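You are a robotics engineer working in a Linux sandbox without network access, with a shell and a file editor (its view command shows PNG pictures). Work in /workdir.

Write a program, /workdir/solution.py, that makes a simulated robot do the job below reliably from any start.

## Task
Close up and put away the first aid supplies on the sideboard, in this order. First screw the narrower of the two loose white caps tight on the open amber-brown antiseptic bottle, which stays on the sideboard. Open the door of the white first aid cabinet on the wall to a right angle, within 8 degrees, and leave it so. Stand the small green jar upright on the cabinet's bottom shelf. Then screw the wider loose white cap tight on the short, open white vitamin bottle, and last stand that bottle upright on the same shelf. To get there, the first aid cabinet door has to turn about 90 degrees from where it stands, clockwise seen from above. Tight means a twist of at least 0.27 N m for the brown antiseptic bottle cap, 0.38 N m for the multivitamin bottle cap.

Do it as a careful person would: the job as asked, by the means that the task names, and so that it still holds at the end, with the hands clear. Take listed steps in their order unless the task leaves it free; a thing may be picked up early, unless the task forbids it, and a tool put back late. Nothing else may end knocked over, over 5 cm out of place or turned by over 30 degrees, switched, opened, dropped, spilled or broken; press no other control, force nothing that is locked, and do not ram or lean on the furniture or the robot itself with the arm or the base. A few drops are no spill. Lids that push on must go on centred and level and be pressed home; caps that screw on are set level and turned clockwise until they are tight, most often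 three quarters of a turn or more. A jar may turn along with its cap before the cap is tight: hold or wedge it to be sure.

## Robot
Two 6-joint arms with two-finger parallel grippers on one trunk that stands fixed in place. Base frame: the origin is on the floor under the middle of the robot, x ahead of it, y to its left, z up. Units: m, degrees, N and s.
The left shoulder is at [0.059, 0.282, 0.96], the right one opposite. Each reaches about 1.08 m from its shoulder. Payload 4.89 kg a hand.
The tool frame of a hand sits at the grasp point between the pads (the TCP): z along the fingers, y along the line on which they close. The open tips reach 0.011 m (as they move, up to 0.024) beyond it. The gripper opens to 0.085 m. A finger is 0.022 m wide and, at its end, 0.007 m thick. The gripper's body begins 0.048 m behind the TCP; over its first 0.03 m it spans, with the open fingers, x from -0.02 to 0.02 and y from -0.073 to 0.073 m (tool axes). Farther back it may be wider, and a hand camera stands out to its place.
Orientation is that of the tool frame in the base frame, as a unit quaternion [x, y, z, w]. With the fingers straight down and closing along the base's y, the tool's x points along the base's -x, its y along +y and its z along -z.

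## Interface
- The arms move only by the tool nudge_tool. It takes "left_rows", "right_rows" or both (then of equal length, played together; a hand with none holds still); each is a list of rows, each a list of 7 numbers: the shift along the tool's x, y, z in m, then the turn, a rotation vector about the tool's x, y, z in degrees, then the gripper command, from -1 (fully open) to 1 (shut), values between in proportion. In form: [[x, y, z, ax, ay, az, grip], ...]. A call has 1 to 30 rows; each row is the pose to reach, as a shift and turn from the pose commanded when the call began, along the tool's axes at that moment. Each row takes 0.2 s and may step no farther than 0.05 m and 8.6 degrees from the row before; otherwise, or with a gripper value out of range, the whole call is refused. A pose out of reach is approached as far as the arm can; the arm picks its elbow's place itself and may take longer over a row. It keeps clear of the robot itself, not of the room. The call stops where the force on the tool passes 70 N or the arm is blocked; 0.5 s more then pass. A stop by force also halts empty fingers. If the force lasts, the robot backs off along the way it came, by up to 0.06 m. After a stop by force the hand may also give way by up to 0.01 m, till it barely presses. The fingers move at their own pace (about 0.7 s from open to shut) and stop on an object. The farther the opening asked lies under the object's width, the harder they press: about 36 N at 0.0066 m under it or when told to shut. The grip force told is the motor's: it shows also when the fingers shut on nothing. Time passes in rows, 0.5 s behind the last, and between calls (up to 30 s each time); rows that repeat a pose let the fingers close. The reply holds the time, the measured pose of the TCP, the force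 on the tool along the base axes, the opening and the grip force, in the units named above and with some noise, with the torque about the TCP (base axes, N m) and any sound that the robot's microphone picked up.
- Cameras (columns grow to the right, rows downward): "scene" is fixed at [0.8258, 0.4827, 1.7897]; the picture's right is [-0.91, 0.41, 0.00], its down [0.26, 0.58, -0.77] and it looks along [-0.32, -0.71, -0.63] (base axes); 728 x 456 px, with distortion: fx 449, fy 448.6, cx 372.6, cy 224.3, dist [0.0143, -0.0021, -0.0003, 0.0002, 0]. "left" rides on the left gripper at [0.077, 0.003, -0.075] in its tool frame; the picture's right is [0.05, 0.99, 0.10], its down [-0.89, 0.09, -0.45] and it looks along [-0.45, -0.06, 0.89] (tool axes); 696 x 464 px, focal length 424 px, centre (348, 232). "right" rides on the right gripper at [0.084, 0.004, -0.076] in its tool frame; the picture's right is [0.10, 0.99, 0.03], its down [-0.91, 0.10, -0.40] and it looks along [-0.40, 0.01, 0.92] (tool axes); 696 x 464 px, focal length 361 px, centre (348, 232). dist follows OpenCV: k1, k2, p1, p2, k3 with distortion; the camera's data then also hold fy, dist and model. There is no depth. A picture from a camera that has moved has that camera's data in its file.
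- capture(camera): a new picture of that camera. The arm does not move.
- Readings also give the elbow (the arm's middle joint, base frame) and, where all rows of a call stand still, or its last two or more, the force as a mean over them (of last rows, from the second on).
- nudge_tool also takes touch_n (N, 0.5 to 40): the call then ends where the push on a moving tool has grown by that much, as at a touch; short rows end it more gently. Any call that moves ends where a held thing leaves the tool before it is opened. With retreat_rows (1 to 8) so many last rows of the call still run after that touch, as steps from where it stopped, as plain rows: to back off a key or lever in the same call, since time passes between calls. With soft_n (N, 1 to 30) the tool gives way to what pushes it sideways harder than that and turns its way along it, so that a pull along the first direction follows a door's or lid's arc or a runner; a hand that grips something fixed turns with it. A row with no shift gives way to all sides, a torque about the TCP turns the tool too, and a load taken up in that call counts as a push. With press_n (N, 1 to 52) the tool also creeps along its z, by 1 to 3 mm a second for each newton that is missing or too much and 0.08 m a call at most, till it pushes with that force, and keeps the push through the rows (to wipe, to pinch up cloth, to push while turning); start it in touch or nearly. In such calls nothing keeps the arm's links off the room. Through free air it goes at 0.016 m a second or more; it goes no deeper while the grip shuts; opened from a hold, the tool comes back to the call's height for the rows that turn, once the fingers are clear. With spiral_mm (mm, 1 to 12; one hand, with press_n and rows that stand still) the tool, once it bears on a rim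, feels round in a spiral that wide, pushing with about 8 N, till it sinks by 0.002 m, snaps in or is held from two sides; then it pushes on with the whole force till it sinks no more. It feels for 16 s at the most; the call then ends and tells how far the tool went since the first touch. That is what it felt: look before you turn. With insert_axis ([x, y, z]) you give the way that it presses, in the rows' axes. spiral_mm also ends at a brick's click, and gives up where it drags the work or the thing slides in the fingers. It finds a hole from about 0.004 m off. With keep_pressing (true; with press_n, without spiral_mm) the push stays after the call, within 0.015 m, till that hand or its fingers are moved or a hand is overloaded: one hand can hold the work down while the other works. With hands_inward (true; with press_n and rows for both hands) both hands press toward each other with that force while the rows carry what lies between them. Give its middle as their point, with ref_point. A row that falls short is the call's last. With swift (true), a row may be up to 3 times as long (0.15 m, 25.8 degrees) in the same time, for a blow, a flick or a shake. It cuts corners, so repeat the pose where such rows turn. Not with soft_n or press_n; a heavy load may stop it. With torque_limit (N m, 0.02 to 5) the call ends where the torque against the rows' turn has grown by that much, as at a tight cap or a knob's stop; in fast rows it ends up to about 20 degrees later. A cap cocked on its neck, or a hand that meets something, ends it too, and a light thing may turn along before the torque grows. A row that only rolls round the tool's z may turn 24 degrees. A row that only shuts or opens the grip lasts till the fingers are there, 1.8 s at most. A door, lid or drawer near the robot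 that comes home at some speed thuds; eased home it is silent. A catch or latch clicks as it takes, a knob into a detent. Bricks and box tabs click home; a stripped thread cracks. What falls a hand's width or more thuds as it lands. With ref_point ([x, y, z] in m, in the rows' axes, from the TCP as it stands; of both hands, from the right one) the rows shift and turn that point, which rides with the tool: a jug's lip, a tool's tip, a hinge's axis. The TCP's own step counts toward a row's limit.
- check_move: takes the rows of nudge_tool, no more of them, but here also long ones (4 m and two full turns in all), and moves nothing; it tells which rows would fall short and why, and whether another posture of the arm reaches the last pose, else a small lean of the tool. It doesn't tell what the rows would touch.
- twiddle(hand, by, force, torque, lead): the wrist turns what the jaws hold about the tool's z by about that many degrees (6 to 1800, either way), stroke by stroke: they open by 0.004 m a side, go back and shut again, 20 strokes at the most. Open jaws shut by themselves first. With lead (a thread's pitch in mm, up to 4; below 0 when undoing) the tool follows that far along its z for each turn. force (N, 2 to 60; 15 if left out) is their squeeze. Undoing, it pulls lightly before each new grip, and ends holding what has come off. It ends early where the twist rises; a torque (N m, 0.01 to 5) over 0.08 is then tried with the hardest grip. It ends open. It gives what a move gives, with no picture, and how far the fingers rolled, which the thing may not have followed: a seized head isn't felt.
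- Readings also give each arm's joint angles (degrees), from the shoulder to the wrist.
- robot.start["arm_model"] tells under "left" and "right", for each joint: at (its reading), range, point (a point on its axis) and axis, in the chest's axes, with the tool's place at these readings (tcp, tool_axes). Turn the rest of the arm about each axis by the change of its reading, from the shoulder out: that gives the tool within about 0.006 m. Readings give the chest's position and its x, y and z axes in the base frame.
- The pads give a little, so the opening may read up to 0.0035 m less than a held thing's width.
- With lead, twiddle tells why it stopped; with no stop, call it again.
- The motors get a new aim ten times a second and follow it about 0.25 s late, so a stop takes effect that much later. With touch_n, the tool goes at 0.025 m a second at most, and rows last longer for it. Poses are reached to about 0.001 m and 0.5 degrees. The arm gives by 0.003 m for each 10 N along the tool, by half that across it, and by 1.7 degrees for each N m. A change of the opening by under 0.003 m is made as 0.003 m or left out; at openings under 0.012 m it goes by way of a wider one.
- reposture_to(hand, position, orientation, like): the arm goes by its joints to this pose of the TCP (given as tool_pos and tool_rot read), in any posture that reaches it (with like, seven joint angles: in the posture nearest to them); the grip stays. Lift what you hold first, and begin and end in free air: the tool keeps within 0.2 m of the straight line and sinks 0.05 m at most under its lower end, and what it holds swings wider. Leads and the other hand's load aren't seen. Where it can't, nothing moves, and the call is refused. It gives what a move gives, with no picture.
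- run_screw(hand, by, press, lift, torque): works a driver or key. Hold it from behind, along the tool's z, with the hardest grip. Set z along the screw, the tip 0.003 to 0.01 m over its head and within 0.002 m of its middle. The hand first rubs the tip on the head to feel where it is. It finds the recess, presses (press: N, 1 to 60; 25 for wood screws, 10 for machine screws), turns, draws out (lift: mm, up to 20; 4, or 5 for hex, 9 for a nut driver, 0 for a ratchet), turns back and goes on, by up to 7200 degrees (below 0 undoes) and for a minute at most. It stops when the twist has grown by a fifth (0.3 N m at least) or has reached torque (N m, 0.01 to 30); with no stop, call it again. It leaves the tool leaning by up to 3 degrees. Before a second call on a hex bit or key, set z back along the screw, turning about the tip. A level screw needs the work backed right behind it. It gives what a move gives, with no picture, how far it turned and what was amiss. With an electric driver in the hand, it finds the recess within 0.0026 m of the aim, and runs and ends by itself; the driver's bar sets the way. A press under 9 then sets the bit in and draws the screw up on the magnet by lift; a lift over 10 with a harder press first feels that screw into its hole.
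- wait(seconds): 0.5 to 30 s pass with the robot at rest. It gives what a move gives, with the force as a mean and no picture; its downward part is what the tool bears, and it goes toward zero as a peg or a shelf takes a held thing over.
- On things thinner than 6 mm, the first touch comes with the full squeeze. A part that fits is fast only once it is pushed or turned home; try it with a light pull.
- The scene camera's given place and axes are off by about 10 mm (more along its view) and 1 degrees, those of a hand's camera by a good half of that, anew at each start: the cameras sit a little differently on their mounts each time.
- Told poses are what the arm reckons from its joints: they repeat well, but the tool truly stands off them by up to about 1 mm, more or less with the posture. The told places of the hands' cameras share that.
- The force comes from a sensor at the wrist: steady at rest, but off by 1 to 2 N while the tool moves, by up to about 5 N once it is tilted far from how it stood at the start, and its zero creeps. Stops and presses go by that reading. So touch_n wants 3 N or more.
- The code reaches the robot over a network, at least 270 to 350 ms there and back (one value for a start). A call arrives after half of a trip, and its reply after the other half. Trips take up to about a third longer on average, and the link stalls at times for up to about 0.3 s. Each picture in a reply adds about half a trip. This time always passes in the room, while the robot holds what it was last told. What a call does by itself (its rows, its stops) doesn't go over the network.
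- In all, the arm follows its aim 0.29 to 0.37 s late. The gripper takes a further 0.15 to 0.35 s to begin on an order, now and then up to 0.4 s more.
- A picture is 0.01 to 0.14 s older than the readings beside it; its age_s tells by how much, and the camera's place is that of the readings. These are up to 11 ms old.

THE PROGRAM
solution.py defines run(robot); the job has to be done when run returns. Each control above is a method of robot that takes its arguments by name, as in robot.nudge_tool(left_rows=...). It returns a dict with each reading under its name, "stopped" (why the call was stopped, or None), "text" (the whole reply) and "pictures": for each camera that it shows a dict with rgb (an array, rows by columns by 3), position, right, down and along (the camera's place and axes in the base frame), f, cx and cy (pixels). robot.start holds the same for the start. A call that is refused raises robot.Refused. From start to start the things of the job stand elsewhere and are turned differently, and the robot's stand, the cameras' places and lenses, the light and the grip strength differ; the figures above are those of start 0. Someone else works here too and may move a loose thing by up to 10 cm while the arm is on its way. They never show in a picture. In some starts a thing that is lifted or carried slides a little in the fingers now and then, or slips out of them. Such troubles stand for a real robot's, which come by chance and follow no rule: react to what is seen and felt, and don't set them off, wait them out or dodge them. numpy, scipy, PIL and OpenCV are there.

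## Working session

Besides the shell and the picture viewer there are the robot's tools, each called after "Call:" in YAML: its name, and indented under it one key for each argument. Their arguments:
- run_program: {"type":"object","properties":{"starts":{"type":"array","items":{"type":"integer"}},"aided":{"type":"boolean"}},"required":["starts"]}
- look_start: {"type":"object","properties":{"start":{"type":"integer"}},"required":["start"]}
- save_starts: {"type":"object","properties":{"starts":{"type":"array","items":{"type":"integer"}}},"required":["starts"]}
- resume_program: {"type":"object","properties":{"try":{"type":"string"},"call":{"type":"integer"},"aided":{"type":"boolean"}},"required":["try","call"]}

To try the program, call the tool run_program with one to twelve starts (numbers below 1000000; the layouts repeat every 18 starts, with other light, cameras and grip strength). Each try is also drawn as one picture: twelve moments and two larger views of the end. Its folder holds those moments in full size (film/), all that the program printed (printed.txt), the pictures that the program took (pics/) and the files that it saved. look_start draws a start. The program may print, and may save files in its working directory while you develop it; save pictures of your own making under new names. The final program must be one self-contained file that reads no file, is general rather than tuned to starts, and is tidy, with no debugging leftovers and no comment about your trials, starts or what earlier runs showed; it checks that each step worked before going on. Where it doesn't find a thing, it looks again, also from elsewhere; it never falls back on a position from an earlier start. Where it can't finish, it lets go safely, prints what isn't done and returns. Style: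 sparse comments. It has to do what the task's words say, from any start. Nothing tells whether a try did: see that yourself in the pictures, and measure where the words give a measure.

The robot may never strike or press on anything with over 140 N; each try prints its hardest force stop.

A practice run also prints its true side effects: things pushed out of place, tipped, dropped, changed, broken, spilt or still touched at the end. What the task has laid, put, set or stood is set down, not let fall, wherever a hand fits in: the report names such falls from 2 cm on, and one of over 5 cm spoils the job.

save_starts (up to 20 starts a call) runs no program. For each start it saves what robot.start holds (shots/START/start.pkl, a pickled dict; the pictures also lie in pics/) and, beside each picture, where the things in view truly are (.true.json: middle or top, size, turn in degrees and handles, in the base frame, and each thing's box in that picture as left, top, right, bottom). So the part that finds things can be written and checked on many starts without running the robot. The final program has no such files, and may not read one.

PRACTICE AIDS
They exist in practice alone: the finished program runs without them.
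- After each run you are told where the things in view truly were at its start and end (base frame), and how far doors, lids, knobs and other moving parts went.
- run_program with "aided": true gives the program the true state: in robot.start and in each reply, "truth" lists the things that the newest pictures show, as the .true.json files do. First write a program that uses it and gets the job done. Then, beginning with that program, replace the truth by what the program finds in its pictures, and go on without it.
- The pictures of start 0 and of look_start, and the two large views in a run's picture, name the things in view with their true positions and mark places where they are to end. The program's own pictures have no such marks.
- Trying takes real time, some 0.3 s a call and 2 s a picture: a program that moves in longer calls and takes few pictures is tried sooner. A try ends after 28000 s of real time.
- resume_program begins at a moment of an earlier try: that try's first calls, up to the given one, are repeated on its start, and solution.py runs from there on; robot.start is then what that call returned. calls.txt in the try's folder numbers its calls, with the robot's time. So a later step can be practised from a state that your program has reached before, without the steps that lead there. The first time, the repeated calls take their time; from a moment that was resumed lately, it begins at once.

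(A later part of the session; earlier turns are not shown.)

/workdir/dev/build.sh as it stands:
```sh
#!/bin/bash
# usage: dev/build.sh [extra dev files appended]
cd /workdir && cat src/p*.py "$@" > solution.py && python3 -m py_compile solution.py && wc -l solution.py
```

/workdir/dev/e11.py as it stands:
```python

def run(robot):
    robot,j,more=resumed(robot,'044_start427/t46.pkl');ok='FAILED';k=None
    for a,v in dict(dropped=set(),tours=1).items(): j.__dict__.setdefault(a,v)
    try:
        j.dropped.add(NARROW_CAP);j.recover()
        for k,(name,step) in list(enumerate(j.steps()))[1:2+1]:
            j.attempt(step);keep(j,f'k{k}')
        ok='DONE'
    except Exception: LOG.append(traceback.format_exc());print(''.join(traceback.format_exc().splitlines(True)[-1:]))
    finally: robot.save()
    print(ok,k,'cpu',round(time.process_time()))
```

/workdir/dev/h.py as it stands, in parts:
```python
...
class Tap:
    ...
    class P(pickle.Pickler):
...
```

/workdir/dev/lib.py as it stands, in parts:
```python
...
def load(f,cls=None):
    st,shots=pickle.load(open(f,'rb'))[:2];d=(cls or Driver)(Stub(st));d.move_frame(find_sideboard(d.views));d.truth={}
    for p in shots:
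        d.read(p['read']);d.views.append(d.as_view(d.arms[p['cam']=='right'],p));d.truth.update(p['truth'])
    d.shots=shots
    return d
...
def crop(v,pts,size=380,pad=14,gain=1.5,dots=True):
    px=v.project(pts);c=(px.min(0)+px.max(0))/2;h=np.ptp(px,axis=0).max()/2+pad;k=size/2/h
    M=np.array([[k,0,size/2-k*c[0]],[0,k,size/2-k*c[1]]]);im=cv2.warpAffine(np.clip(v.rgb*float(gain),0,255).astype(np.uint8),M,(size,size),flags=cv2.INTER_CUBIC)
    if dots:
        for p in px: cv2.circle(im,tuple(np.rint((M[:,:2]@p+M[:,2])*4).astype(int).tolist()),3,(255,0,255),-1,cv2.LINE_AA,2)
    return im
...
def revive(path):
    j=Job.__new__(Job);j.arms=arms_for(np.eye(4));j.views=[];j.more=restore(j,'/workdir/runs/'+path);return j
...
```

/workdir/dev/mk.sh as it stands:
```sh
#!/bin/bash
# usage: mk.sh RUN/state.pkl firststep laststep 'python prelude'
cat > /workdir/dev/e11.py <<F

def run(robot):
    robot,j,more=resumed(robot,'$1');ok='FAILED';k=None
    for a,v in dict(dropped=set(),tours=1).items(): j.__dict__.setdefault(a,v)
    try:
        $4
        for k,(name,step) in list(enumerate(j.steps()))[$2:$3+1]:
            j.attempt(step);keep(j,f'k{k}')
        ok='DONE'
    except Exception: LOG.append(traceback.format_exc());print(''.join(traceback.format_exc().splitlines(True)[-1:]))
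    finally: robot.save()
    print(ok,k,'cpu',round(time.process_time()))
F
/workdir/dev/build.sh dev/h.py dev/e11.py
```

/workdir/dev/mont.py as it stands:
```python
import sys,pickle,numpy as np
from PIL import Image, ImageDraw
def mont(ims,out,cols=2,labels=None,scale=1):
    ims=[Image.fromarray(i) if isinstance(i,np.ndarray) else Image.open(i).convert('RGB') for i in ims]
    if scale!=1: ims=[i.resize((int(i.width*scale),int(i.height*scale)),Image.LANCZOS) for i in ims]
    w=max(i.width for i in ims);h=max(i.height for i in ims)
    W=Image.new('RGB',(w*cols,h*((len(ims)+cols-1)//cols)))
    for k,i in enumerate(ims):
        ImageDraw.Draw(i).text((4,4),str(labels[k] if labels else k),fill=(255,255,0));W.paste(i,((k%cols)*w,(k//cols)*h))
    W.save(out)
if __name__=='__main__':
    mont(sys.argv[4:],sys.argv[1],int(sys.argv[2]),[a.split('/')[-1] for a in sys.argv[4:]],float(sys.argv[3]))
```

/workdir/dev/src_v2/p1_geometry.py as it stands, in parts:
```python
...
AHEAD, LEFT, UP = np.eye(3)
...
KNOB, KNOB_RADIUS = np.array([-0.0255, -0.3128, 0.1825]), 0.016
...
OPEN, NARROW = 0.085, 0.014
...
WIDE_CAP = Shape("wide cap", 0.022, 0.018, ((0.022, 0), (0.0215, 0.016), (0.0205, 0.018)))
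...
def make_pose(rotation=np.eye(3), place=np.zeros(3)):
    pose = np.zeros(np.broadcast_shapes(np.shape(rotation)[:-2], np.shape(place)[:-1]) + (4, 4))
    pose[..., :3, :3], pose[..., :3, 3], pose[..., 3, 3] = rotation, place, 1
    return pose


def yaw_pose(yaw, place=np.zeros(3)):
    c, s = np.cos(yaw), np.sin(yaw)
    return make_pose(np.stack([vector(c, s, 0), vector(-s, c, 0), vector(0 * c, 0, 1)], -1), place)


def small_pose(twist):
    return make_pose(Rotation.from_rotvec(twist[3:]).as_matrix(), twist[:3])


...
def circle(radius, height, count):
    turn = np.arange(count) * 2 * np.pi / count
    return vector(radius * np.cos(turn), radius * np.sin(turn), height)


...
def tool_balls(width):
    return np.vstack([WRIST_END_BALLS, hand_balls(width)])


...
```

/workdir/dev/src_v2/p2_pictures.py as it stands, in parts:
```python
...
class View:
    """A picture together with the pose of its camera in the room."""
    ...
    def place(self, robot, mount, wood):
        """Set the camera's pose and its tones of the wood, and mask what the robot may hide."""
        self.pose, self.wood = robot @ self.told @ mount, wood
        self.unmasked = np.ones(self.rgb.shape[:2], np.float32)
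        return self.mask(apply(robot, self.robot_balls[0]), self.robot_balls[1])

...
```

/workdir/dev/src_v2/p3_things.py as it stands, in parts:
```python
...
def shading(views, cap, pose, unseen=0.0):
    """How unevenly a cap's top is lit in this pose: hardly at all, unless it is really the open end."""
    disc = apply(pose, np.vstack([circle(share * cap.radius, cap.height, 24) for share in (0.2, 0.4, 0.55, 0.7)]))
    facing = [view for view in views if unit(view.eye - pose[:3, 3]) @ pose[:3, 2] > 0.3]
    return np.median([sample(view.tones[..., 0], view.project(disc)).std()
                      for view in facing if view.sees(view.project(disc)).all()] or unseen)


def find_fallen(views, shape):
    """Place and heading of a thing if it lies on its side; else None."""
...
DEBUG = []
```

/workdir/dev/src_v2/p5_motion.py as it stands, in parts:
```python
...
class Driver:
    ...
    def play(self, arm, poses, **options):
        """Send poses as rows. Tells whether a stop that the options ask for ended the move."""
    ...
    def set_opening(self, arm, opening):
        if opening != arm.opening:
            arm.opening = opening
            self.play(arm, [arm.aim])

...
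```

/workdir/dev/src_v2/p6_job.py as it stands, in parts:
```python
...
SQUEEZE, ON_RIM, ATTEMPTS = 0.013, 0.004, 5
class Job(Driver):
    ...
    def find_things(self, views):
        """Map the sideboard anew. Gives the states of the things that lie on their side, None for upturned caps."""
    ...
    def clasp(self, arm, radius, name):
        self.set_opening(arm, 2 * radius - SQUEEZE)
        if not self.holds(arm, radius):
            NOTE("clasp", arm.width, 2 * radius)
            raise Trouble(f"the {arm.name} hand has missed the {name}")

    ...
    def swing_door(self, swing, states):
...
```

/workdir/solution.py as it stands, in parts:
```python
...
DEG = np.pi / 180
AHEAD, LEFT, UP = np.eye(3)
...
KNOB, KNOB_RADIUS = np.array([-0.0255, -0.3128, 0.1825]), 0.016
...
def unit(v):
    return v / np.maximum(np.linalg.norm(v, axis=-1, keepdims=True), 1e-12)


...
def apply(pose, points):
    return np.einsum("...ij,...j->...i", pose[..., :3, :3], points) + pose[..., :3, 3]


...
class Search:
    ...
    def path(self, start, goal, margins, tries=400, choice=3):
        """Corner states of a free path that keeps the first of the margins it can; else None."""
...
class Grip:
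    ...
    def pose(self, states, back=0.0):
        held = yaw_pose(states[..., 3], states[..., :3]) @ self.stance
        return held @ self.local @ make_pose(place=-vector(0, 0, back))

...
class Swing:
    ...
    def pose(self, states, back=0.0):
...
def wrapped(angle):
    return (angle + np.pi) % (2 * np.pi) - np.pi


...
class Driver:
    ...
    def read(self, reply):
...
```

```bash
cd /workdir/dev; cp final_v2.py ../solution.py; cat > t64.py <<'E'
from lib import *
runs=sorted(os.path.basename(os.path.dirname(f)) for f in glob.glob('/workdir/runs/0[3-9]*/k4.pkl'))
if sys.argv[1:]: runs=[r for r in runs if r.startswith(tuple(sys.argv[1:]))]
def line(j,a,o):
    j.read(o);H=j.room.hinge;k=apply(a.pose,np.array([0,0,.01]))-H;r=unit(k*(1,1,0));t=np.cross(r,UP)
    ang=wrapped(np.arctan2(KNOB[1],KNOB[0])-np.arctan2(k[1],k[0]));sl=wrapped(np.arctan2(a.pose[1,2],a.pose[0,2])+ang)
    return f'a{ang/DEG:.0f} s{sl/DEG:.0f} F{a.force@r:.0f},{a.force@t:.0f},{a.force[2]:.0f} T{a.torque[2]:.1f} dr{(np.hypot(*k[:2])-np.hypot(*KNOB[:2]))*1e3:.0f}'
for run in runs:
    R='/workdir/runs/'+run
    kept={l.split()[1]:int(l.split()[3]) for l in open(R+'/log.txt') if l.startswith('kept')}
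    j=revive(run+'/k4.pkl');rec=pickle.load(open(R+'/rec.pkl','rb'));out=[]
    for n in sorted(rec):
        k,args,o=rec[n]
        if kept.get('k3',0)<n<=kept['k4']:
            for a in j.arms:
                if a.name+'_rows' in args and o[a.name+'_finger_force']>10 and len(args[a.name+'_rows'])>1: out.append(line(j,a,o));ff=o[a.name+'_finger_force']
    print(run[:3],int(run.split('start')[1])%18,round(ff),' | '.join(out))
j=revive('066_start612/k4.pkl');print(line(j,j.arms[1],pickle.load(open('/workdir/runs/067_start612/s.pkl','rb'))))
E
python3 t64.py | sort -k2,2n
```

```text
030 0 46 a31 s-26 F8,-3,-2 T-0.4 dr3 | a62 s14 F18,-4,-2 T-0.4 dr7 | a91 s57 F14,-3,-4 T-0.1 dr6
043 0 54 a31 s-26 F11,-2,-18 T-0.7 dr3 | a63 s14 F14,-2,-25 T-0.9 dr6 | a91 s57 F5,-1,-30 T-0.6 dr4
047 0 61 a31 s-26 F-1,-5,2 T-1.1 dr3 | a62 s14 F6,-4,-3 T-1.1 dr6 | a91 s56 F6,-1,2 T-0.6 dr5
066 0 94 a31 s-29 F22,-2,-1 T-1.3 dr8 | a63 s14 F25,-4,-6 T-1.6 dr12 | a90 s49 F21,-15,3 T-4.9 dr12
a63 s11 F39,-4,4 T-1.7 dr12
044 1 34 a31 s-0 F5,1,-9 T0.3 dr1 | a62 s13 F8,-2,-15 T0.1 dr2 | a91 s56 F9,-3,-16 T0.2 dr4
052 1 97 a31 s-0 F1,-1,-4 T-0.5 dr1 | a62 s19 F6,-1,-4 T-0.8 dr3 | a91 s63 F4,-2,-2 T-1.2 dr5
043 2 83 a31 s-1 F7,-0,-2 T0.0 dr2 | a62 s7 F8,-1,-12 T-0.3 dr3 | a91 s49 F4,-2,-15 T-0.3 dr3
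047 2 78 a31 s-1 F2,-3,-21 T-0.7 dr2 | a62 s6 F7,-2,-30 T-1.1 dr3 | a91 s50 F6,-0,-32 T-0.8 dr4
043 3 36 a31 s-0 F3,-4,2 T0.1 dr1 | a62 s27 F10,-5,2 T-0.1 dr4 | a91 s71 F12,-4,2 T0.3 dr4
047 3 71 a31 s-0 F6,-5,-4 T0.1 dr2 | a62 s26 F9,-6,-5 T-0.4 dr5 | a91 s71 F2,-5,-5 T-0.1 dr4
043 4 49 a19 s-0 F7,0,-0 T0.6 dr0 | a56 s0 F-4,-1,-4 T-0.3 dr-0 | a91 s41 F12,-1,-16 T-0.5 dr4
047 4 97 a19 s-0 F-1,1,2 T-0.2 dr0 | a56 s1 F-0,0,6 T0.3 dr-0 | a91 s41 F12,-1,3 T0.0 dr5
043 5 50 a31 s-1 F8,5,-2 T0.0 dr3 | a62 s26 F22,1,-4 T-0.7 dr5 | a92 s71 F14,-1,-6 T-0.3 dr5
047 5 71 a31 s-0 F6,3,3 T0.4 dr1 | a62 s27 F11,-1,2 T-0.1 dr2 | a91 s71 F5,-3,3 T-0.1 dr2
030 6 74 a30 s1 F12,2,-7 T0.2 dr2 | a57 s41 F16,-3,-7 T-0.3 dr5
030 6 94 a30 s0 F7,-2,6 T-0.1 dr2 | a58 s42 F8,-3,4 T-0.5 dr4
043 6 59 a30 s1 F8,-4,5 T0.4 dr1 | a57 s42 F10,-5,4 T0.7 dr3
044 6 66 a30 s1 F5,-2,1 T-0.2 dr2 | a57 s42 F7,-3,0 T-0.2 dr3
047 6 79 a30 s1 F2,-3,3 T-0.3 dr1 | a57 s42 F1,-3,3 T-0.5 dr3
030 7 50 a28 s13 F8,-3,-0 T-0.2 dr2
030 7 74 a28 s12 F5,-2,8 T-0.3 dr2
043 7 47 a29 s13 F2,-2,-15 T-1.1 dr2
047 7 31 a29 s13 F6,-2,-2 T-0.1 dr2
043 8 86 a31 s-0 F0,1,-1 T-0.5 dr0 | a62 s12 F2,0,8 T-0.7 dr1 | a91 s56 F1,-0,9 T-0.7 dr3
047 8 69 a31 s-1 F4,-5,-3 T-0.3 dr1 | a62 s13 F2,-7,-7 T-0.8 dr2 | a91 s56 F-2,-5,-12 T-0.7 dr4
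030 9 76 a31 s-0 F3,1,0 T-0.1 dr1 | a62 s6 F7,-0,0 T-0.2 dr2 | a91 s49 F8,-0,-5 T-0.3 dr4
044 9 44 a31 s-0 F2,-5,-7 T-0.2 dr1 | a62 s6 F0,-6,-9 T-0.6 dr2 | a91 s49 F6,-3,-15 T-0.4 dr5
030 10 62 a30 s1 F8,-2,-1 T0.0 dr2 | a57 s42 F10,-5,-2 T0.2 dr4
030 10 88 a30 s1 F8,-4,4 T0.2 dr1 | a57 s40 F0,-8,3 T-0.7 dr3
043 10 80 a30 s0 F1,2,0 T-0.6 dr1 | a57 s42 F2,3,5 T-0.8 dr4
047 10 96 a30 s1 F7,5,-2 T0.1 dr1 | a57 s41 F6,1,0 T-0.9 dr3
044 11 39 a31 s-0 F5,2,8 T0.2 dr1 | a62 s13 F13,-1,9 T0.2 dr3 | a91 s56 F15,-2,7 T-0.0 dr5
030 12 50 a31 s-0 F2,-6,-4 T-0.1 dr1 | a62 s6 F-1,-7,-4 T-0.6 dr1 | a91 s48 F2,-5,-4 T-0.5 dr3
044 12 30 a31 s-0 F4,1,4 T-0.1 dr1 | a62 s6 F5,-2,4 T0.1 dr3 | a91 s49 F17,-2,1 T-0.1 dr6
030 13 61 a31 s-0 F3,-3,-3 T-0.4 dr1 | a62 s6 F3,-4,0 T-0.8 dr2 | a91 s49 F2,-3,-5 T-0.6 dr5
047 13 57 a31 s-1 F6,-1,-12 T-0.2 dr2 | a62 s6 F10,-2,-20 T-0.5 dr3 | a91 s49 F12,-3,-23 T-0.4 dr5
044 14 44 a31 s-0 F7,-1,1 T0.1 dr2 | a62 s6 F10,-2,-0 T-0.2 dr3 | a91 s49 F15,-3,-6 T-0.2 dr6
044 15 79 a31 s-0 F2,-1,-4 T-0.7 dr1 | a62 s6 F4,-0,-10 T-0.7 dr2 | a91 s49 F2,-1,-18 T-0.7 dr3
044 16 44 a31 s-0 F6,-2,-4 T-0.1 dr1 | a62 s6 F5,-4,-7 T-0.5 dr2 | a91 s49 F12,-3,-8 T-0.3 dr5
044 17 53 a31 s-0 F8,-2,-5 T0.2 dr3 | a62 s6 F11,-4,-13 T-0.2 dr3 | a91 s50 F11,-3,-18 T-0.1 dr4
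```

```bash
cd /workdir/dev; cat > t65.py <<'E'
from lib import *
for run in sys.argv[1:]:
    j=revive(run+'/k4.pkl');rec=pickle.load(open(f'/workdir/runs/{run}/rec.pkl','rb'));cmd={};print('==',run)
    for n in sorted(rec):
        k,args,o=rec[n];j.read(o)
        for a in j.arms:
            rows=args.get(a.name+'_rows')
            if rows is None and args.get('hand')!=a.name: continue
            if rows is None or a.name not in cmd: cmd[a.name]=a.pose;continue
            r=np.array(rows[-1]);cmd[a.name]=cmd[a.name]@small_pose(np.r_[r[:3],r[3:6]*DEG])
            d=np.linalg.inv(cmd[a.name])@a.pose;e=np.linalg.norm(d[:3,3])*1e3;t=Rotation.from_matrix(d[:3,:3]).magnitude()/DEG
            opt=[x for x in args if 'rows' not in x]
            if o['stopped'] or 'press_n' in opt: cmd[a.name]=a.pose;print(n,a.name[0],'STOP',opt,str(o['stopped']).split(';')[-1][:60])
            elif e>1.5 or t>.5: print(n,a.name[0],len(rows),opt,f'{e:.1f}mm {t:.1f}deg F{np.linalg.norm(a.force):.0f} T{np.linalg.norm(a.torque):.1f} grip{o[a.name+"_finger_force"]:.0f}')
E
python3 t65.py 066_start612
```

```text
== 066_start612
8 l 23 [] 2.2mm 0.3deg F1 T0.2 grip0
10 l 17 [] 1.5mm 0.3deg F1 T0.1 grip0
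12 l 20 [] 1.9mm 0.3deg F2 T0.2 grip0
14 l 19 [] 2.0mm 0.2deg F1 T0.2 grip0
15 l 18 [] 4.1mm 0.5deg F0 T0.1 grip0
19 r 22 [] 1.6mm 0.3deg F0 T0.0 grip0
21 r 17 [] 2.1mm 0.3deg F0 T0.1 grip0
25 r 25 [] 0.9mm 0.5deg F6 T0.8 grip0
27 r 16 [] 2.0mm 0.1deg F3 T0.3 grip0
30 r 25 [] 1.8mm 0.1deg F4 T0.6 grip0
32 r 12 [] 1.9mm 0.2deg F4 T0.5 grip0
33 r 1 [] 1.7mm 0.2deg F4 T0.5 grip87
34 r 6 [] 1.6mm 0.2deg F3 T0.5 grip87
36 r STOP ['touch_n']  the commanded pose now lies on the row's line, as far along
41 r 29 [] 4.4mm 0.5deg F8 T1.1 grip0
44 l 24 [] 3.9mm 0.4deg F3 T0.4 grip0
51 r 24 [] 2.2mm 0.3deg F2 T0.3 grip0
52 r 24 [] 3.3mm 0.3deg F0 T0.1 grip0
54 r 12 [] 4.0mm 0.3deg F0 T0.1 grip0
55 r 1 [] 4.1mm 0.3deg F1 T0.1 grip95
56 r 10 [] 3.2mm 0.3deg F1 T0.1 grip94
57 r 14 [] 3.4mm 0.1deg F1 T0.1 grip95
59 r 7 [] 3.2mm 0.4deg F0 T0.0 grip95
60 r STOP ['touch_n']  the commanded pose now lies on the row's line, as far along
63 r 15 [] 1.7mm 0.5deg F1 T0.0 grip0
68 r 26 ['torque_limit'] 1.9mm 0.7deg F5 T0.2 grip94
69 r 1 [] 2.5mm 0.9deg F1 T0.0 grip0
72 r 26 ['torque_limit'] 1.9mm 0.5deg F3 T0.4 grip95
73 r 1 [] 1.9mm 0.7deg F0 T0.2 grip1
77 r 1 [] 1.2mm 0.5deg F1 T0.2 grip0
78 r 23 [] 1.1mm 0.6deg F1 T0.1 grip0
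79 r 1 [] 1.2mm 0.6deg F1 T0.1 grip95
80 r STOP ['torque_limit']  the commanded pose is now the measured one
81 r 1 [] 0.2mm 0.7deg F1 T0.6 grip95
84 l 1 [] 1.5mm 0.3deg F3 T0.3 grip0
85 l 8 [] 1.9mm 0.3deg F3 T0.3 grip0
86 l 19 [] 4.2mm 0.4deg F3 T0.4 grip0
89 r 14 [] 2.1mm 0.5deg F5 T0.6 grip0
91 r 27 [] 1.7mm 0.3deg F5 T0.8 grip0
93 r 12 [] 1.8mm 0.3deg F5 T0.7 grip0
96 r 12 [] 1.8mm 0.3deg F3 T0.5 grip87
97 r STOP ['touch_n']  the commanded pose now lies on the row's line, as far along
101 r 21 [] 1.9mm 0.4deg F8 T0.4 grip0
102 r 21 [] 3.3mm 0.2deg F6 T0.8 grip0
104 r 16 [] 1.5mm 0.3deg F5 T0.2 grip0
105 r 15 [] 1.5mm 0.4deg F6 T0.8 grip0
106 r 12 [] 1.6mm 0.2deg F6 T0.7 grip0
107 r 1 [] 2.1mm 0.2deg F6 T1.9 grip94
108 r 22 [] 9.9mm 3.5deg F22 T2.8 grip95
109 r 21 [] 9.0mm 3.7deg F26 T2.1 grip94
110 r 21 [] 12.5mm 9.8deg F26 T4.9 grip94
116 r 26 [] 2.4mm 0.3deg F5 T0.7 grip0
```

```bash
cd /workdir/dev; cat > t66.py <<'E'
from lib import *
def line(j,P):
    H=j.room.hinge;k=apply(P,np.array([0,0,.01]))-H
    ang=wrapped(np.arctan2(KNOB[1],KNOB[0])-np.arctan2(k[1],k[0]));sl=wrapped(np.arctan2(P[1,2],P[0,2])+ang)
    return f'a{ang/DEG:.1f} s{sl/DEG:.1f} dr{(np.hypot(*k[:2])-np.hypot(*KNOB[:2]))*1e3:.1f} dz{(k[2]-KNOB[2])*1e3:.1f}'
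for run in sys.argv[1:]:
    kept={l.split()[1]:int(l.split()[3]) for l in open(f'/workdir/runs/{run}/log.txt') if l.startswith('kept')}
    j=revive(run+'/k4.pkl');rec=pickle.load(open(f'/workdir/runs/{run}/rec.pkl','rb'));cmd={};print('==',run);was=0
    for n in sorted(rec):
        k,args,o=rec[n];j.read(o)
        if not kept.get('k3',0)<n<=kept['k4']: continue
        for a in j.arms:
            rows=args.get(a.name+'_rows')
            if rows is None: continue
            ff=o[a.name+'_finger_force']
            if ff<10 and not was: cmd[a.name]=a.pose;continue
            was=ff>10
            r=np.array(rows[-1]);cmd[a.name]=cmd[a.name]@small_pose(np.r_[r[:3],r[3:6]*DEG]);rad=unit((a.pose[:3,3]-j.room.hinge)*(1,1,0))
            print(n,'cmd',line(j,cmd[a.name]),'| is',line(j,a.pose),f'| F{a.force@rad:.0f},{a.force[2]:.0f} T',a.torque.round(1),a.width)
E
python3 t66.py 066_start612 043_start396 047_start434 043_start401
```

```text
== 066_start612
107 cmd a-0.1 s-49.3 dr0.2 dz0.3 | is a0.2 s-49.0 dr0.5 dz-0.7 | F-0,4 T [-1.7 -0.9  0.2] 0.0332
108 cmd a31.1 s-24.8 dr-0.6 dz0.6 | is a30.6 s-28.8 dr8.2 dz-0.5 | F21,-1 T [ 1.3  2.2 -1.3] 0.0332
109 cmd a63.0 s18.3 dr4.3 dz2.3 | is a62.8 s14.4 dr12.3 dz-0.4 | F25,-6 T [ 0.6  1.2 -1.6] 0.0332
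110 cmd a91.5 s60.2 dr3.4 dz3.0 | is a90.0 s48.8 dr12.1 dz-0.7 | F21,3 T [ 0.1  0.3 -4.9] 0.0332
111 cmd a91.5 s60.2 dr3.4 dz3.0 | is a91.6 s60.0 dr3.0 dz2.6 | F7,3 T [ 0.2  0.6 -0. ] 0.05
== 043_start396
108 cmd a0.2 s-48.8 dr0.5 dz-0.4 | is a0.3 s-48.8 dr0.2 dz-2.7 | F-1,-6 T [ 0.6  1.1 -0.3] 0.0331
109 cmd a31.0 s-24.5 dr0.3 dz1.3 | is a30.7 s-26.4 dr3.4 dz-2.5 | F10,-18 T [-0.5 -0.4 -0.7] 0.0331
110 cmd a62.6 s15.9 dr2.9 dz2.9 | is a62.7 s13.9 dr6.1 dz-2.5 | F13,-25 T [-0.2 -0.1 -0.9] 0.0331
111 cmd a91.0 s58.1 dr2.6 dz3.9 | is a91.4 s57.1 dr3.7 dz-2.6 | F5,-30 T [-0.1  0.2 -0.6] 0.0331
112 cmd a91.0 s58.1 dr2.6 dz3.9 | is a91.4 s57.5 dr3.7 dz-2.6 | F-3,-2 T [-0.1 -0.2 -0. ] 0.0499
== 047_start434
191 cmd a0.0 s-27.8 dr-0.4 dz-0.3 | is a-0.0 s-27.9 dr-0.2 dz-1.3 | F-1,-6 T [-0.1 -0.1 -0.2] 0.0331
192 cmd a31.2 s0.0 dr-0.0 dz1.2 | is a31.2 s-0.5 dr1.6 dz-0.9 | F1,-21 T [-0.8 -1.1 -0.7] 0.0331
193 cmd a62.3 s7.6 dr0.2 dz2.7 | is a62.2 s6.1 dr3.5 dz-0.8 | F7,-30 T [-0.1 -0.3 -1.1] 0.0331
194 cmd a91.2 s50.6 dr1.0 dz3.6 | is a91.3 s49.8 dr4.4 dz-0.4 | F6,-32 T [ 0.3  0.1 -0.8] 0.0331
195 cmd a91.2 s50.6 dr1.0 dz3.6 | is a91.5 s50.8 dr4.3 dz-1.5 | F-3,-7 T [-0.4 -0.6 -0.5] 0.0499
== 043_start401
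82 cmd a0.1 s-0.3 dr0.8 dz-0.1 | is a0.1 s-0.3 dr1.1 dz-0.9 | F1,-3 T [ 0.2 -2.3 -0. ] 0.0332
83 cmd a31.2 s-0.4 dr-0.3 dz-0.3 | is a31.1 s-0.5 dr2.6 dz-1.0 | F8,-2 T [1.  1.4 0. ] 0.0332
84 cmd a62.6 s28.4 dr-2.0 dz0.5 | is a62.2 s26.4 dr5.4 dz-0.8 | F22,-4 T [-0.9 -1.  -0.7] 0.0332
85 cmd a91.8 s72.4 dr-1.2 dz0.9 | is a91.5 s71.5 dr4.7 dz-0.9 | F14,-6 T [ 1.1  1.5 -0.3] 0.0332
86 cmd a91.8 s72.4 dr-1.2 dz0.9 | is a91.9 s72.1 dr4.1 dz-0.8 | F6,-3 T [-0.1 -0.3  0.1] 0.05
```

```bash
cd /workdir; cat > dev/sub.py <<'E'
def sub(f,a,b):
    import glob
    f=glob.glob(f'/workdir/src/p{f}*.py')[0];s=open(f).read();assert s.count(a)==1,(f,a,s.count(a));open(f,'w').write(s.replace(a,b))
E
cd dev; python3 - <<'E'
from sub import sub
sub(1,'''        self.width = self.opening = OPEN
''','''        self.width = self.opening = OPEN
        self.anchored = False  # the hand is on something fixed, which bends the arm off its aim
''')
sub(5,'''            arrived = np.allclose(''','''            arrived = arm.anchored or np.allclose(''')
sub(6,'''SQUEEZE, ON_RIM, ATTEMPTS = 0.013, 0.004, 5''','''SQUEEZE, LIGHT_SQUEEZE, ON_RIM, ATTEMPTS = 0.013, 0.003, 0.004, 5''')
sub(6,'''    def clasp(self, arm, radius, name):
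        self.set_opening(arm, 2 * radius - SQUEEZE)''','''    def clasp(self, arm, radius, name, squeeze=SQUEEZE):
        self.set_opening(arm, 2 * radius - squeeze)''')
sub(6,'''            if not swing.pushes:
                self.clasp(arm, KNOB_RADIUS, "knob")
            try:
                self.play(arm, poses)
            finally:
''','''            try:
                arm.anchored = True
                # Once the catch has let go, a light grip lets the knob turn between the pads.
                for squeeze, part in ((SQUEEZE, poses[:7]), (LIGHT_SQUEEZE, poses[7:])):
                    if not swing.pushes:
                        self.clasp(arm, KNOB_RADIUS, "knob", squeeze)
                    self.play(arm, part)
            finally:
                arm.anchored = False
''')
E
sed -n 1,95p ../src/p2_pictures.py; cat ../runs/065_start612/pics/171_right.json | tr -d ' \n' | cut -c1-700; ./mk.sh 066_start612/k3.pkl 4 4 'pass'
```

```text
# ---------------------------------------------------------------- pictures

class View:
    """A picture together with the pose of its camera in the room."""

    def __init__(self, camera, picture, robot_balls):
        self.camera, self.rgb, self.robot_balls = camera, np.asarray(picture["rgb"], np.uint8), robot_balls
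        self.focal, self.centre = picture["f"], np.array([picture["cx"], picture["cy"]]) - 0.5
        axes = np.column_stack([picture[k] for k in ("right", "down", "along")])
        self.told = make_pose(Rotation.from_matrix(axes).as_matrix(), picture["position"])
        self.pose = self.wood = self.unmasked = None

    def place(self, robot, mount, wood):
        """Set the camera's pose and its tones of the wood, and mask what the robot may hide."""
        self.pose, self.wood = robot @ self.told @ mount, wood
        self.unmasked = np.ones(self.rgb.shape[:2], np.float32)
        return self.mask(apply(robot, self.robot_balls[0]), self.robot_balls[1])

    def mask(self, centres, radii):
        turn = np.linspace(0, 2 * np.pi, 16)[:, None]
        for centre, radius in zip(centres, radii + 0.001):
            way = centre - self.eye
            if way @ self.pose[:3, 2] > 0.01 and np.linalg.norm(way) > 1.1 * radius:
                across = unit(np.cross(way, self.pose[:3, 0]))
                wide = radius / np.sqrt(1 - radius ** 2 / (way @ way))
                rim = centre + wide * (np.cos(turn) * across + np.sin(turn) * unit(np.cross(way, across)))
                cv2.fillPoly(self.unmasked, [np.clip(self.project(rim), -9999, 9999).astype(np.int32)], 0)
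        return self

    @property
    def eye(self):
        return self.pose[:3, 3]

    def project(self, points):
        local = (points - self.eye) @ self.pose[:3, :3]
        return self.centre + self.focal * local[..., :2] / np.maximum(local[..., 2:], 1e-4)

    def rays(self, pixels, pose=None):
        flat = (pixels - self.centre) / self.focal
        return unit(vector(flat[..., 0], flat[..., 1], 1)) @ (self.pose if pose is None else pose)[:3, :3].T

    def sees(self, pixels):
        return sample(self.unmasked, pixels) > 0.99

    @cached_property
    def tones(self):
        """Logarithms of brightness, of red over green and of blue over green."""
        r, g, b = cv2.split(np.log(cv2.GaussianBlur(self.rgb.astype(np.float32), (0, 0), 0.8) + 4))
        return cv2.merge([(r + g + b) / 3, r - g, b - g])

    @cached_property
    def colours(self):
        """How well each pixel fits each colour, judged against the wood to cancel the light."""
        light, red, blue = cv2.split(cv2.GaussianBlur(self.tones, (0, 0), 0.8) - self.wood)
        pale, warm = 1.7 * blue - 3.8 * red, red - blue
        green = ramp(-red - blue, 0.45, 0.8) * ramp(-red, 0.3, 0.45)
        grey = ramp(pale, 0.45, 0.75) * (1 - green)
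        return {"wood": ramp(pale, 0.38, 0.24) * ramp(warm, 0.25, 0.18) * ramp(light, 0.55, 0.4), "green": green,
                "white": grey * ramp(light, -0.3, 0.4), "pale": grey * ramp(light, -0.9, -0.2),
                "amber": ramp(warm, 0.25, 0.42) * ramp(red, 0, 0.1)}

    @cached_property
    def features(self):
        light = self.tones[..., 0] - cv2.GaussianBlur(self.tones[..., 0], (0, 0), 12)
        finder = cv2.SIFT_create(2500, contrastThreshold=0.012, enable_precise_upscale=True)
        points, looks = finder.detectAndCompute((128 + 127 * np.tanh(2.5 * light)).astype(np.uint8),
                                                self.unmasked.astype(np.uint8))
        if looks is None:
            return np.zeros((2, 2)), np.zeros((2, 128))
        return np.array([p.pt for p in points]), np.sqrt(looks / looks.sum(1, keepdims=True))


def sample(image, pixels):
    """Interpolated values of an image at any array of (column, row); zero outside."""
    flat = np.clip(np.nan_to_num(pixels), -9, 9999).reshape(-1, 2).astype(np.float32)
    padded = np.pad(flat, ((0, 1000 - len(flat) % 1000), (0, 0))).reshape(-1, 1000, 2)
    values = cv2.remap(image, padded, None, cv2.INTER_LINEAR)
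    return values.reshape((-1,) + image.shape[2:])[:len(flat)].reshape(pixels.shape[:-1] + image.shape[2:])


def ramp(value, start, end):
    return np.clip((value - start) / (end - start), 0, 1)


def scan(score, best, *stages):
    """Best parameters on ever finer grids; each stage gives the spreads and the step."""
    for spreads, step in stages:
        tries = best + grid(*[np.arange(-spread, spread + step / 2, step) for spread in spreads])
        best = tries[np.argmax(score(tries))]
    return best


def cross_rays(eye_a, rays_a, eye_b, rays_b):
{"position":[0.4592,-0.4831,1.25],"right":[0.6222,0.782,-0.0365],"down":[0.7365,-0.5689,0.366],"along":[0.2654,-0.2546,-0.9299],"f":353.1,"cx":348.0,"cy":232.0,"age_s":0.034}
2267 solution.py
```

Call:
resume_program:
  try: "066_start612"
  call: 100

```text
start 612: the program ran to its end; ended at 435 s after 18 calls; force stops 0; side effects: none; picture: runs/068_start612/film.png
truly, at the start (base frame, m): brown antiseptic bottle middle [0.723, -0.474, 0.866], turned -115.0 degrees; first aid cabinet door middle [0.687, -0.573, 1.35], turned to 0.0 degrees (shut 0.0, open 105.0); green balm jar middle [0.66, -0.35, 0.825], turned 37.0 degrees; multivitamin bottle middle [0.433, -0.542, 0.848], turned -169.0 degrees
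truly, at the end (base frame, m): brown antiseptic bottle middle [0.724, -0.474, 0.866], turned -114.0 degrees; first aid cabinet door middle [0.651, -0.316, 1.35], turned to 92.3 degrees (shut 0.0, open 105.0); green balm jar middle [0.66, -0.35, 0.825], turned 37.0 degrees; bottom first aid cabinet shelf top [0.745, -0.618, 1.132], turned -128.0 degrees; multivitamin bottle middle [0.433, -0.542, 0.848], turned -169.0 degrees
truly, parts that move: first aid cabinet door turns from 0 (shut) to 105 (open) degrees: 0 at the start, 0 to 92.3 on the way, 92.3 at the end; kitchen scale tare button slides from 0 (shut) to 2 (open) mm: -0 at the start, -0 to -0 on the way, -0 at the end; surface cleaner bottle trigger turns from 0 (shut) to 20 (open) degrees: -0 at the start, -0 to -0 on the way, -0 at the end; right sideboard door turns from 0 (shut) to 108 (open) degrees: 0 at the start, 0 to 0 on the way, 0 at the end
DONE 4 cpu 8
```

```bash
cd /workdir/dev; sed -i 's/a.torque.round(1),a.width)/a.torque.round(1),a.width,ff)/' t66.py; python3 t66.py 068_start612; cat >> lib.py <<'E'
def pic_view(j,run,name):
    "view from a final run's saved picture; only the hand is masked"
    p=json.load(open(f'/workdir/runs/{run}/pics/{name}.json'));p['rgb']=cv2.imread(f'/workdir/runs/{run}/pics/{name}.png')[...,::-1].copy();cam=name.split('_')[1]
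    v=View(cam,p,None);tool=v.told@np.linalg.inv(j.lenses[cam]);b=tool_balls(NARROW);v.robot_balls=(apply(tool,b[:,:3]),b[:,3]);return j.place(v)
E
cat > t67.py <<'E'
from lib import *
import lib
j=revive('066_start612/k3.pkl');run='065_start612'
T=[(63,'155_left 159_left 161_left 163_left 169_right 171_right 175_right 178_right'),(63,'209_left 211_left 213_left 215_left 221_right 223_right 226_right 228_right'),(90.5,'275_left 277_left 281_left 283_left 288_right 290_right 292_right 294_right'),(90.5,'318_left 320_left 323_left 325_left 331_right 333_right 335_right 337_right')]
rows=[]
for k,(door,names) in enumerate(T):
    j.room=replace(j.room,door=door*DEG);V=[pic_view(j,run,n) for n in names.split()]
    f=j.find_things(V);j.dropped.update(f);print(k,{s.name:x for s,x in f.items()},{s.name:x.round(3) for s,x in j.room.things.items()})
    if k in(0,3):
        P=make_pose(place=j.room.things[WIDE_CAP]);print([round(float(shading([v],WIDE_CAP,P,-1)),3) for v in V])
    else:
        DEBUG.clear();find_fallen(V,WIDE_CAP);print(sorted([(round(float(d[0]),2),round(float(d[1]),2),round(float(d[2]),2),d[3].round(3).tolist()) for d in DEBUG])[::-1][:3]);P=make_pose(place=max(DEBUG,key=lambda d:d[0])[3])
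    rows.append(np.hstack([crop(v,apply(P,circle(.015,.018,8)),150,25,dots=k in(0,3)) for v in V]))
cv2.imwrite('/workdir/view/c612.png',np.vstack(rows)[...,::-1])
E
python3 t67.py
```

```text
== 068_start612
7 cmd a-0.0 s-49.2 dr-0.4 dz-0.2 | is a0.1 s-49.0 dr-0.3 dz-0.7 | F0,5 T [0.6 0.6 0.3] 0.0332 94.6
8 cmd a8.9 s-49.2 dr-0.5 dz-0.2 | is a8.9 s-49.0 dr0.2 dz-0.5 | F-1,5 T [1.  1.6 0.3] 0.0332 94.9
9 cmd a8.9 s-49.2 dr-0.5 dz-0.2 | is a8.8 s-48.7 dr1.1 dz-0.7 | F1,8 T [-0.2 -1.5  0.5] 0.0332 60.2
10 cmd a52.0 s-0.1 dr-1.1 dz-0.5 | is a51.7 s-2.5 dr9.0 dz-0.5 | F32,-2 T [-1.1 -0.5 -0.6] 0.0332 58.7
11 cmd a91.3 s56.1 dr-1.1 dz-1.4 | is a90.7 s51.4 dr10.8 dz-0.5 | F31,4 T [ 0.3  0.1 -2. ] 0.0332 59.2
12 cmd a91.3 s56.1 dr-1.1 dz-1.4 | is a91.1 s56.0 dr-1.0 dz0.6 | F10,4 T [0.3 0.6 0. ] 0.05 0.1
0 {'wide cap': None} {'green jar': array([-0.3  ,  0.405,  0.   ]), 'antiseptic bottle': array([-0.172,  0.347,  0.   ]), 'vitamin bottle': array([-0.358,  0.113,  0.   ]), 'wide cap': array([-0.336,  0.191,  0.   ])}
[-1.0, -1.0, 0.051, -1.0, 0.088, 0.055, -1.0, 0.05]
1 {} {'green jar': array([-0.3  ,  0.405,  0.   ]), 'antiseptic bottle': array([-0.172,  0.347,  0.   ]), 'vitamin bottle': array([-0.359,  0.114,  0.   ])}
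[(0.47, 0.97, 0.75, [-0.172, 0.346, 0.022]), (0.47, 0.97, 0.74, [-0.171, 0.346, 0.022]), (0.46, 0.97, 0.74, [-0.171, 0.346, 0.022])]
2 {'wide cap': array([-0.2561,  0.1628,  0.    , -0.9076])} {'antiseptic bottle': array([-0.172,  0.347,  0.   ]), 'vitamin bottle': array([-0.359,  0.113,  0.   ]), 'wide cap': array([-0.256,  0.163,  0.   ])}
[(0.94, 0.87, 0.83, [-0.251, 0.157, 0.022]), (0.94, 0.87, 0.83, [-0.251, 0.157, 0.022]), (0.94, 0.87, 0.83, [-0.251, 0.156, 0.022])]
3 {} {'antiseptic bottle': array([-0.172,  0.347,  0.   ]), 'vitamin bottle': array([-0.359,  0.113,  0.   ]), 'wide cap': array([-0.256,  0.162,  0.   ])}
[-1.0, 0.012, 0.015, 0.024, 0.012, 0.012, 0.013, 0.01]
```

View /workdir/view/c612.png

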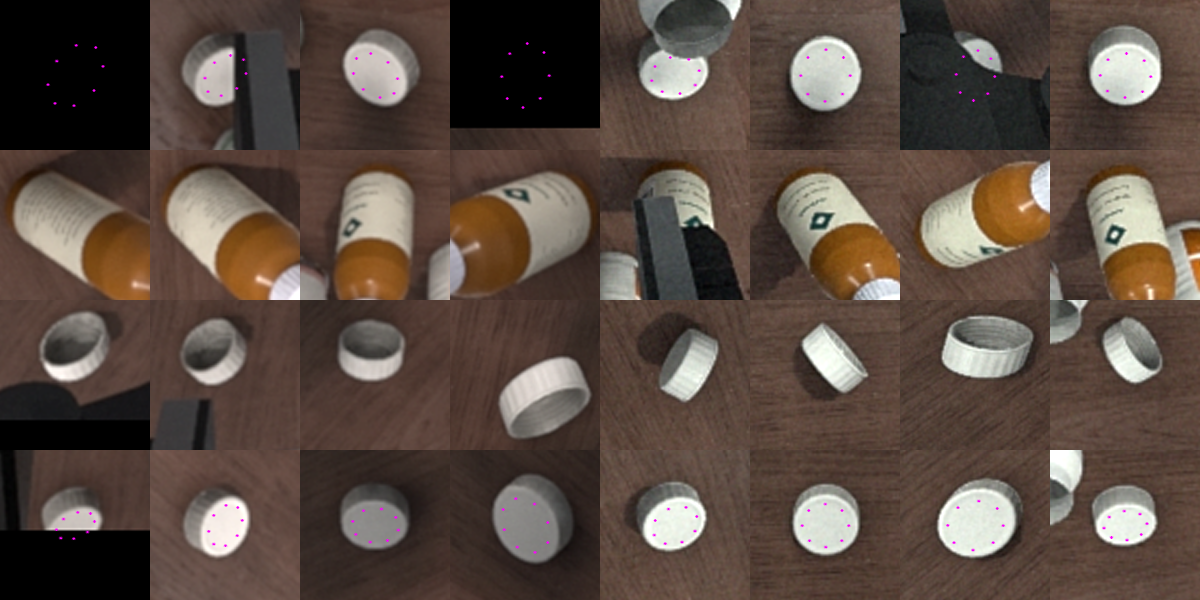

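```bash
cd /workdir/dev; python3 - <<'E'
from sub import sub
sub(4,'''yaw_pose(slant, KNOB), 0.01 + back''','''yaw_pose(slant, KNOB + 0.005 * AHEAD), 0.015 + back''')
E
./mk.sh 066_start612/k3.pkl 4 4 'globals().update(LIGHT_SQUEEZE=SQUEEZE)'
```

```text
2267 solution.py
```

Call:
resume_program:
  try: "066_start612"
  call: 100

```text
start 612: the program ran to its end; ended at 433 s after 17 calls; force stops 0; side effects: none; picture: runs/069_start612/film.png
truly, at the start (base frame, m): brown antiseptic bottle middle [0.723, -0.474, 0.866], turned -115.0 degrees; first aid cabinet door middle [0.687, -0.573, 1.35], turned to 0.0 degrees (shut 0.0, open 105.0); green balm jar middle [0.66, -0.35, 0.825], turned 37.0 degrees; multivitamin bottle middle [0.433, -0.542, 0.848], turned -169.0 degrees
truly, at the end (base frame, m): brown antiseptic bottle middle [0.724, -0.474, 0.866], turned -114.0 degrees; first aid cabinet door middle [0.649, -0.318, 1.35], turned to 91.2 degrees (shut 0.0, open 105.0); green balm jar middle [0.66, -0.35, 0.825], turned 37.0 degrees; bottom first aid cabinet shelf top [0.745, -0.618, 1.132], turned -128.0 degrees; multivitamin bottle middle [0.433, -0.542, 0.848], turned -169.0 degrees
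truly, parts that move: first aid cabinet door turns from 0 (shut) to 105 (open) degrees: 0 at the start, 0 to 91.2 on the way, 91.2 at the end; surface cleaner bottle trigger turns from 0 (shut) to 20 (open) degrees: -0 at the start, -0 to -0 on the way, -0 at the end
DONE 4 cpu 8
```

```bash
cd /workdir/dev; sed -i 's/np.array(\[0,0,.01\])/np.array([0,0,.015])/; s/^def line/KNOB=KNOB+.005*AHEAD\ndef line/' t66.py t64.py; python3 t66.py 069_start612
```

```text
== 069_start612
7 cmd a-0.1 s-49.3 dr-0.1 dz0.3 | is a0.1 s-49.0 dr0.4 dz-0.6 | F-0,3 T [0.7 1.8 0.9] 0.0332 94.5
8 cmd a8.8 s-43.3 dr-0.3 dz0.5 | is a8.6 s-44.8 dr1.2 dz-0.4 | F3,15 T [ 0.8 -1.1 -0.2] 0.0332 95.1
9 cmd a51.9 s-0.2 dr-1.3 dz0.3 | is a51.5 s-3.7 dr8.8 dz-0.3 | F28,4 T [-0.6 -1.7 -1.2] 0.0332 94.8
10 cmd a91.2 s56.0 dr-1.7 dz-0.9 | is a90.0 s49.8 dr7.4 dz-0.7 | F19,8 T [ 0.1 -0.1 -2.7] 0.0332 95.2
11 cmd a91.2 s56.0 dr-1.7 dz-0.9 | is a91.0 s56.0 dr0.2 dz-1.1 | F7,5 T [0.3 0.6 0. ] 0.05 0.0
```

```bash
cd /workdir/dev; python3 - <<'E'
from sub import sub
sub(6,'''SQUEEZE, LIGHT_SQUEEZE, ON_RIM, ATTEMPTS = 0.013, 0.003, 0.004, 5''','''SQUEEZE, ON_RIM, ATTEMPTS = 0.013, 0.004, 5''')
sub(6,'''    def clasp(self, arm, radius, name, squeeze=SQUEEZE):
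        self.set_opening(arm, 2 * radius - squeeze)''','''    def clasp(self, arm, radius, name):
        self.set_opening(arm, 2 * radius - SQUEEZE)''')
sub(6,'''                arm.anchored = True
                # Once the catch has let go, a light grip lets the knob turn between the pads.
                for squeeze, part in ((SQUEEZE, poses[:7]), (LIGHT_SQUEEZE, poses[7:])):
                    if not swing.pushes:
                        self.clasp(arm, KNOB_RADIUS, "knob", squeeze)
                    self.play(arm, part)
''','''                arm.anchored, idle = True, arm.force
                for part in np.array_split(poses, max(len(poses) // 15, 1)):
                    if not swing.pushes:
                        self.clasp(arm, KNOB_RADIUS, "knob")
                    self.play(arm, part)
                    if np.linalg.norm(arm.force - idle) > 15:
                        self.set_opening(arm, swing.opening)
''')
sub(6,'''    def swing_door(self, swing, states):
''','''    def swing_door(self, swing, states):
        """Move the door in stretches, and grip the knob anew where strain has built up."""
''')
E
./mk.sh 066_start612/k3.pkl 4 4 'pass'
```

```text
2269 solution.py
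```

Call:
resume_program:
  try: "066_start612"
  call: 100

```text
start 612: the program ran to its end; ended at 439 s after 20 calls; force stops 0; side effects: none; picture: runs/070_start612/film.png
truly, at the start (base frame, m): brown antiseptic bottle middle [0.723, -0.474, 0.866], turned -115.0 degrees; first aid cabinet door middle [0.687, -0.573, 1.35], turned to 0.0 degrees (shut 0.0, open 105.0); green balm jar middle [0.66, -0.35, 0.825], turned 37.0 degrees; multivitamin bottle middle [0.433, -0.542, 0.848], turned -169.0 degrees
truly, at the end (base frame, m): brown antiseptic bottle middle [0.724, -0.474, 0.866], turned -114.0 degrees; first aid cabinet door middle [0.649, -0.319, 1.35], turned to 91.0 degrees (shut 0.0, open 105.0); green balm jar middle [0.66, -0.35, 0.825], turned 37.0 degrees; bottom first aid cabinet shelf top [0.745, -0.618, 1.132], turned -128.0 degrees; multivitamin bottle middle [0.433, -0.542, 0.848], turned -169.0 degrees
truly, parts that move: first aid cabinet door turns from 0 (shut) to 105 (open) degrees: 0 at the start, 0 to 91 on the way, 91 at the end; surface cleaner bottle trigger turns from 0 (shut) to 20 (open) degrees: -0 at the start, -0 to -0 on the way, -0 at the end
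DONE 4 cpu 9
```

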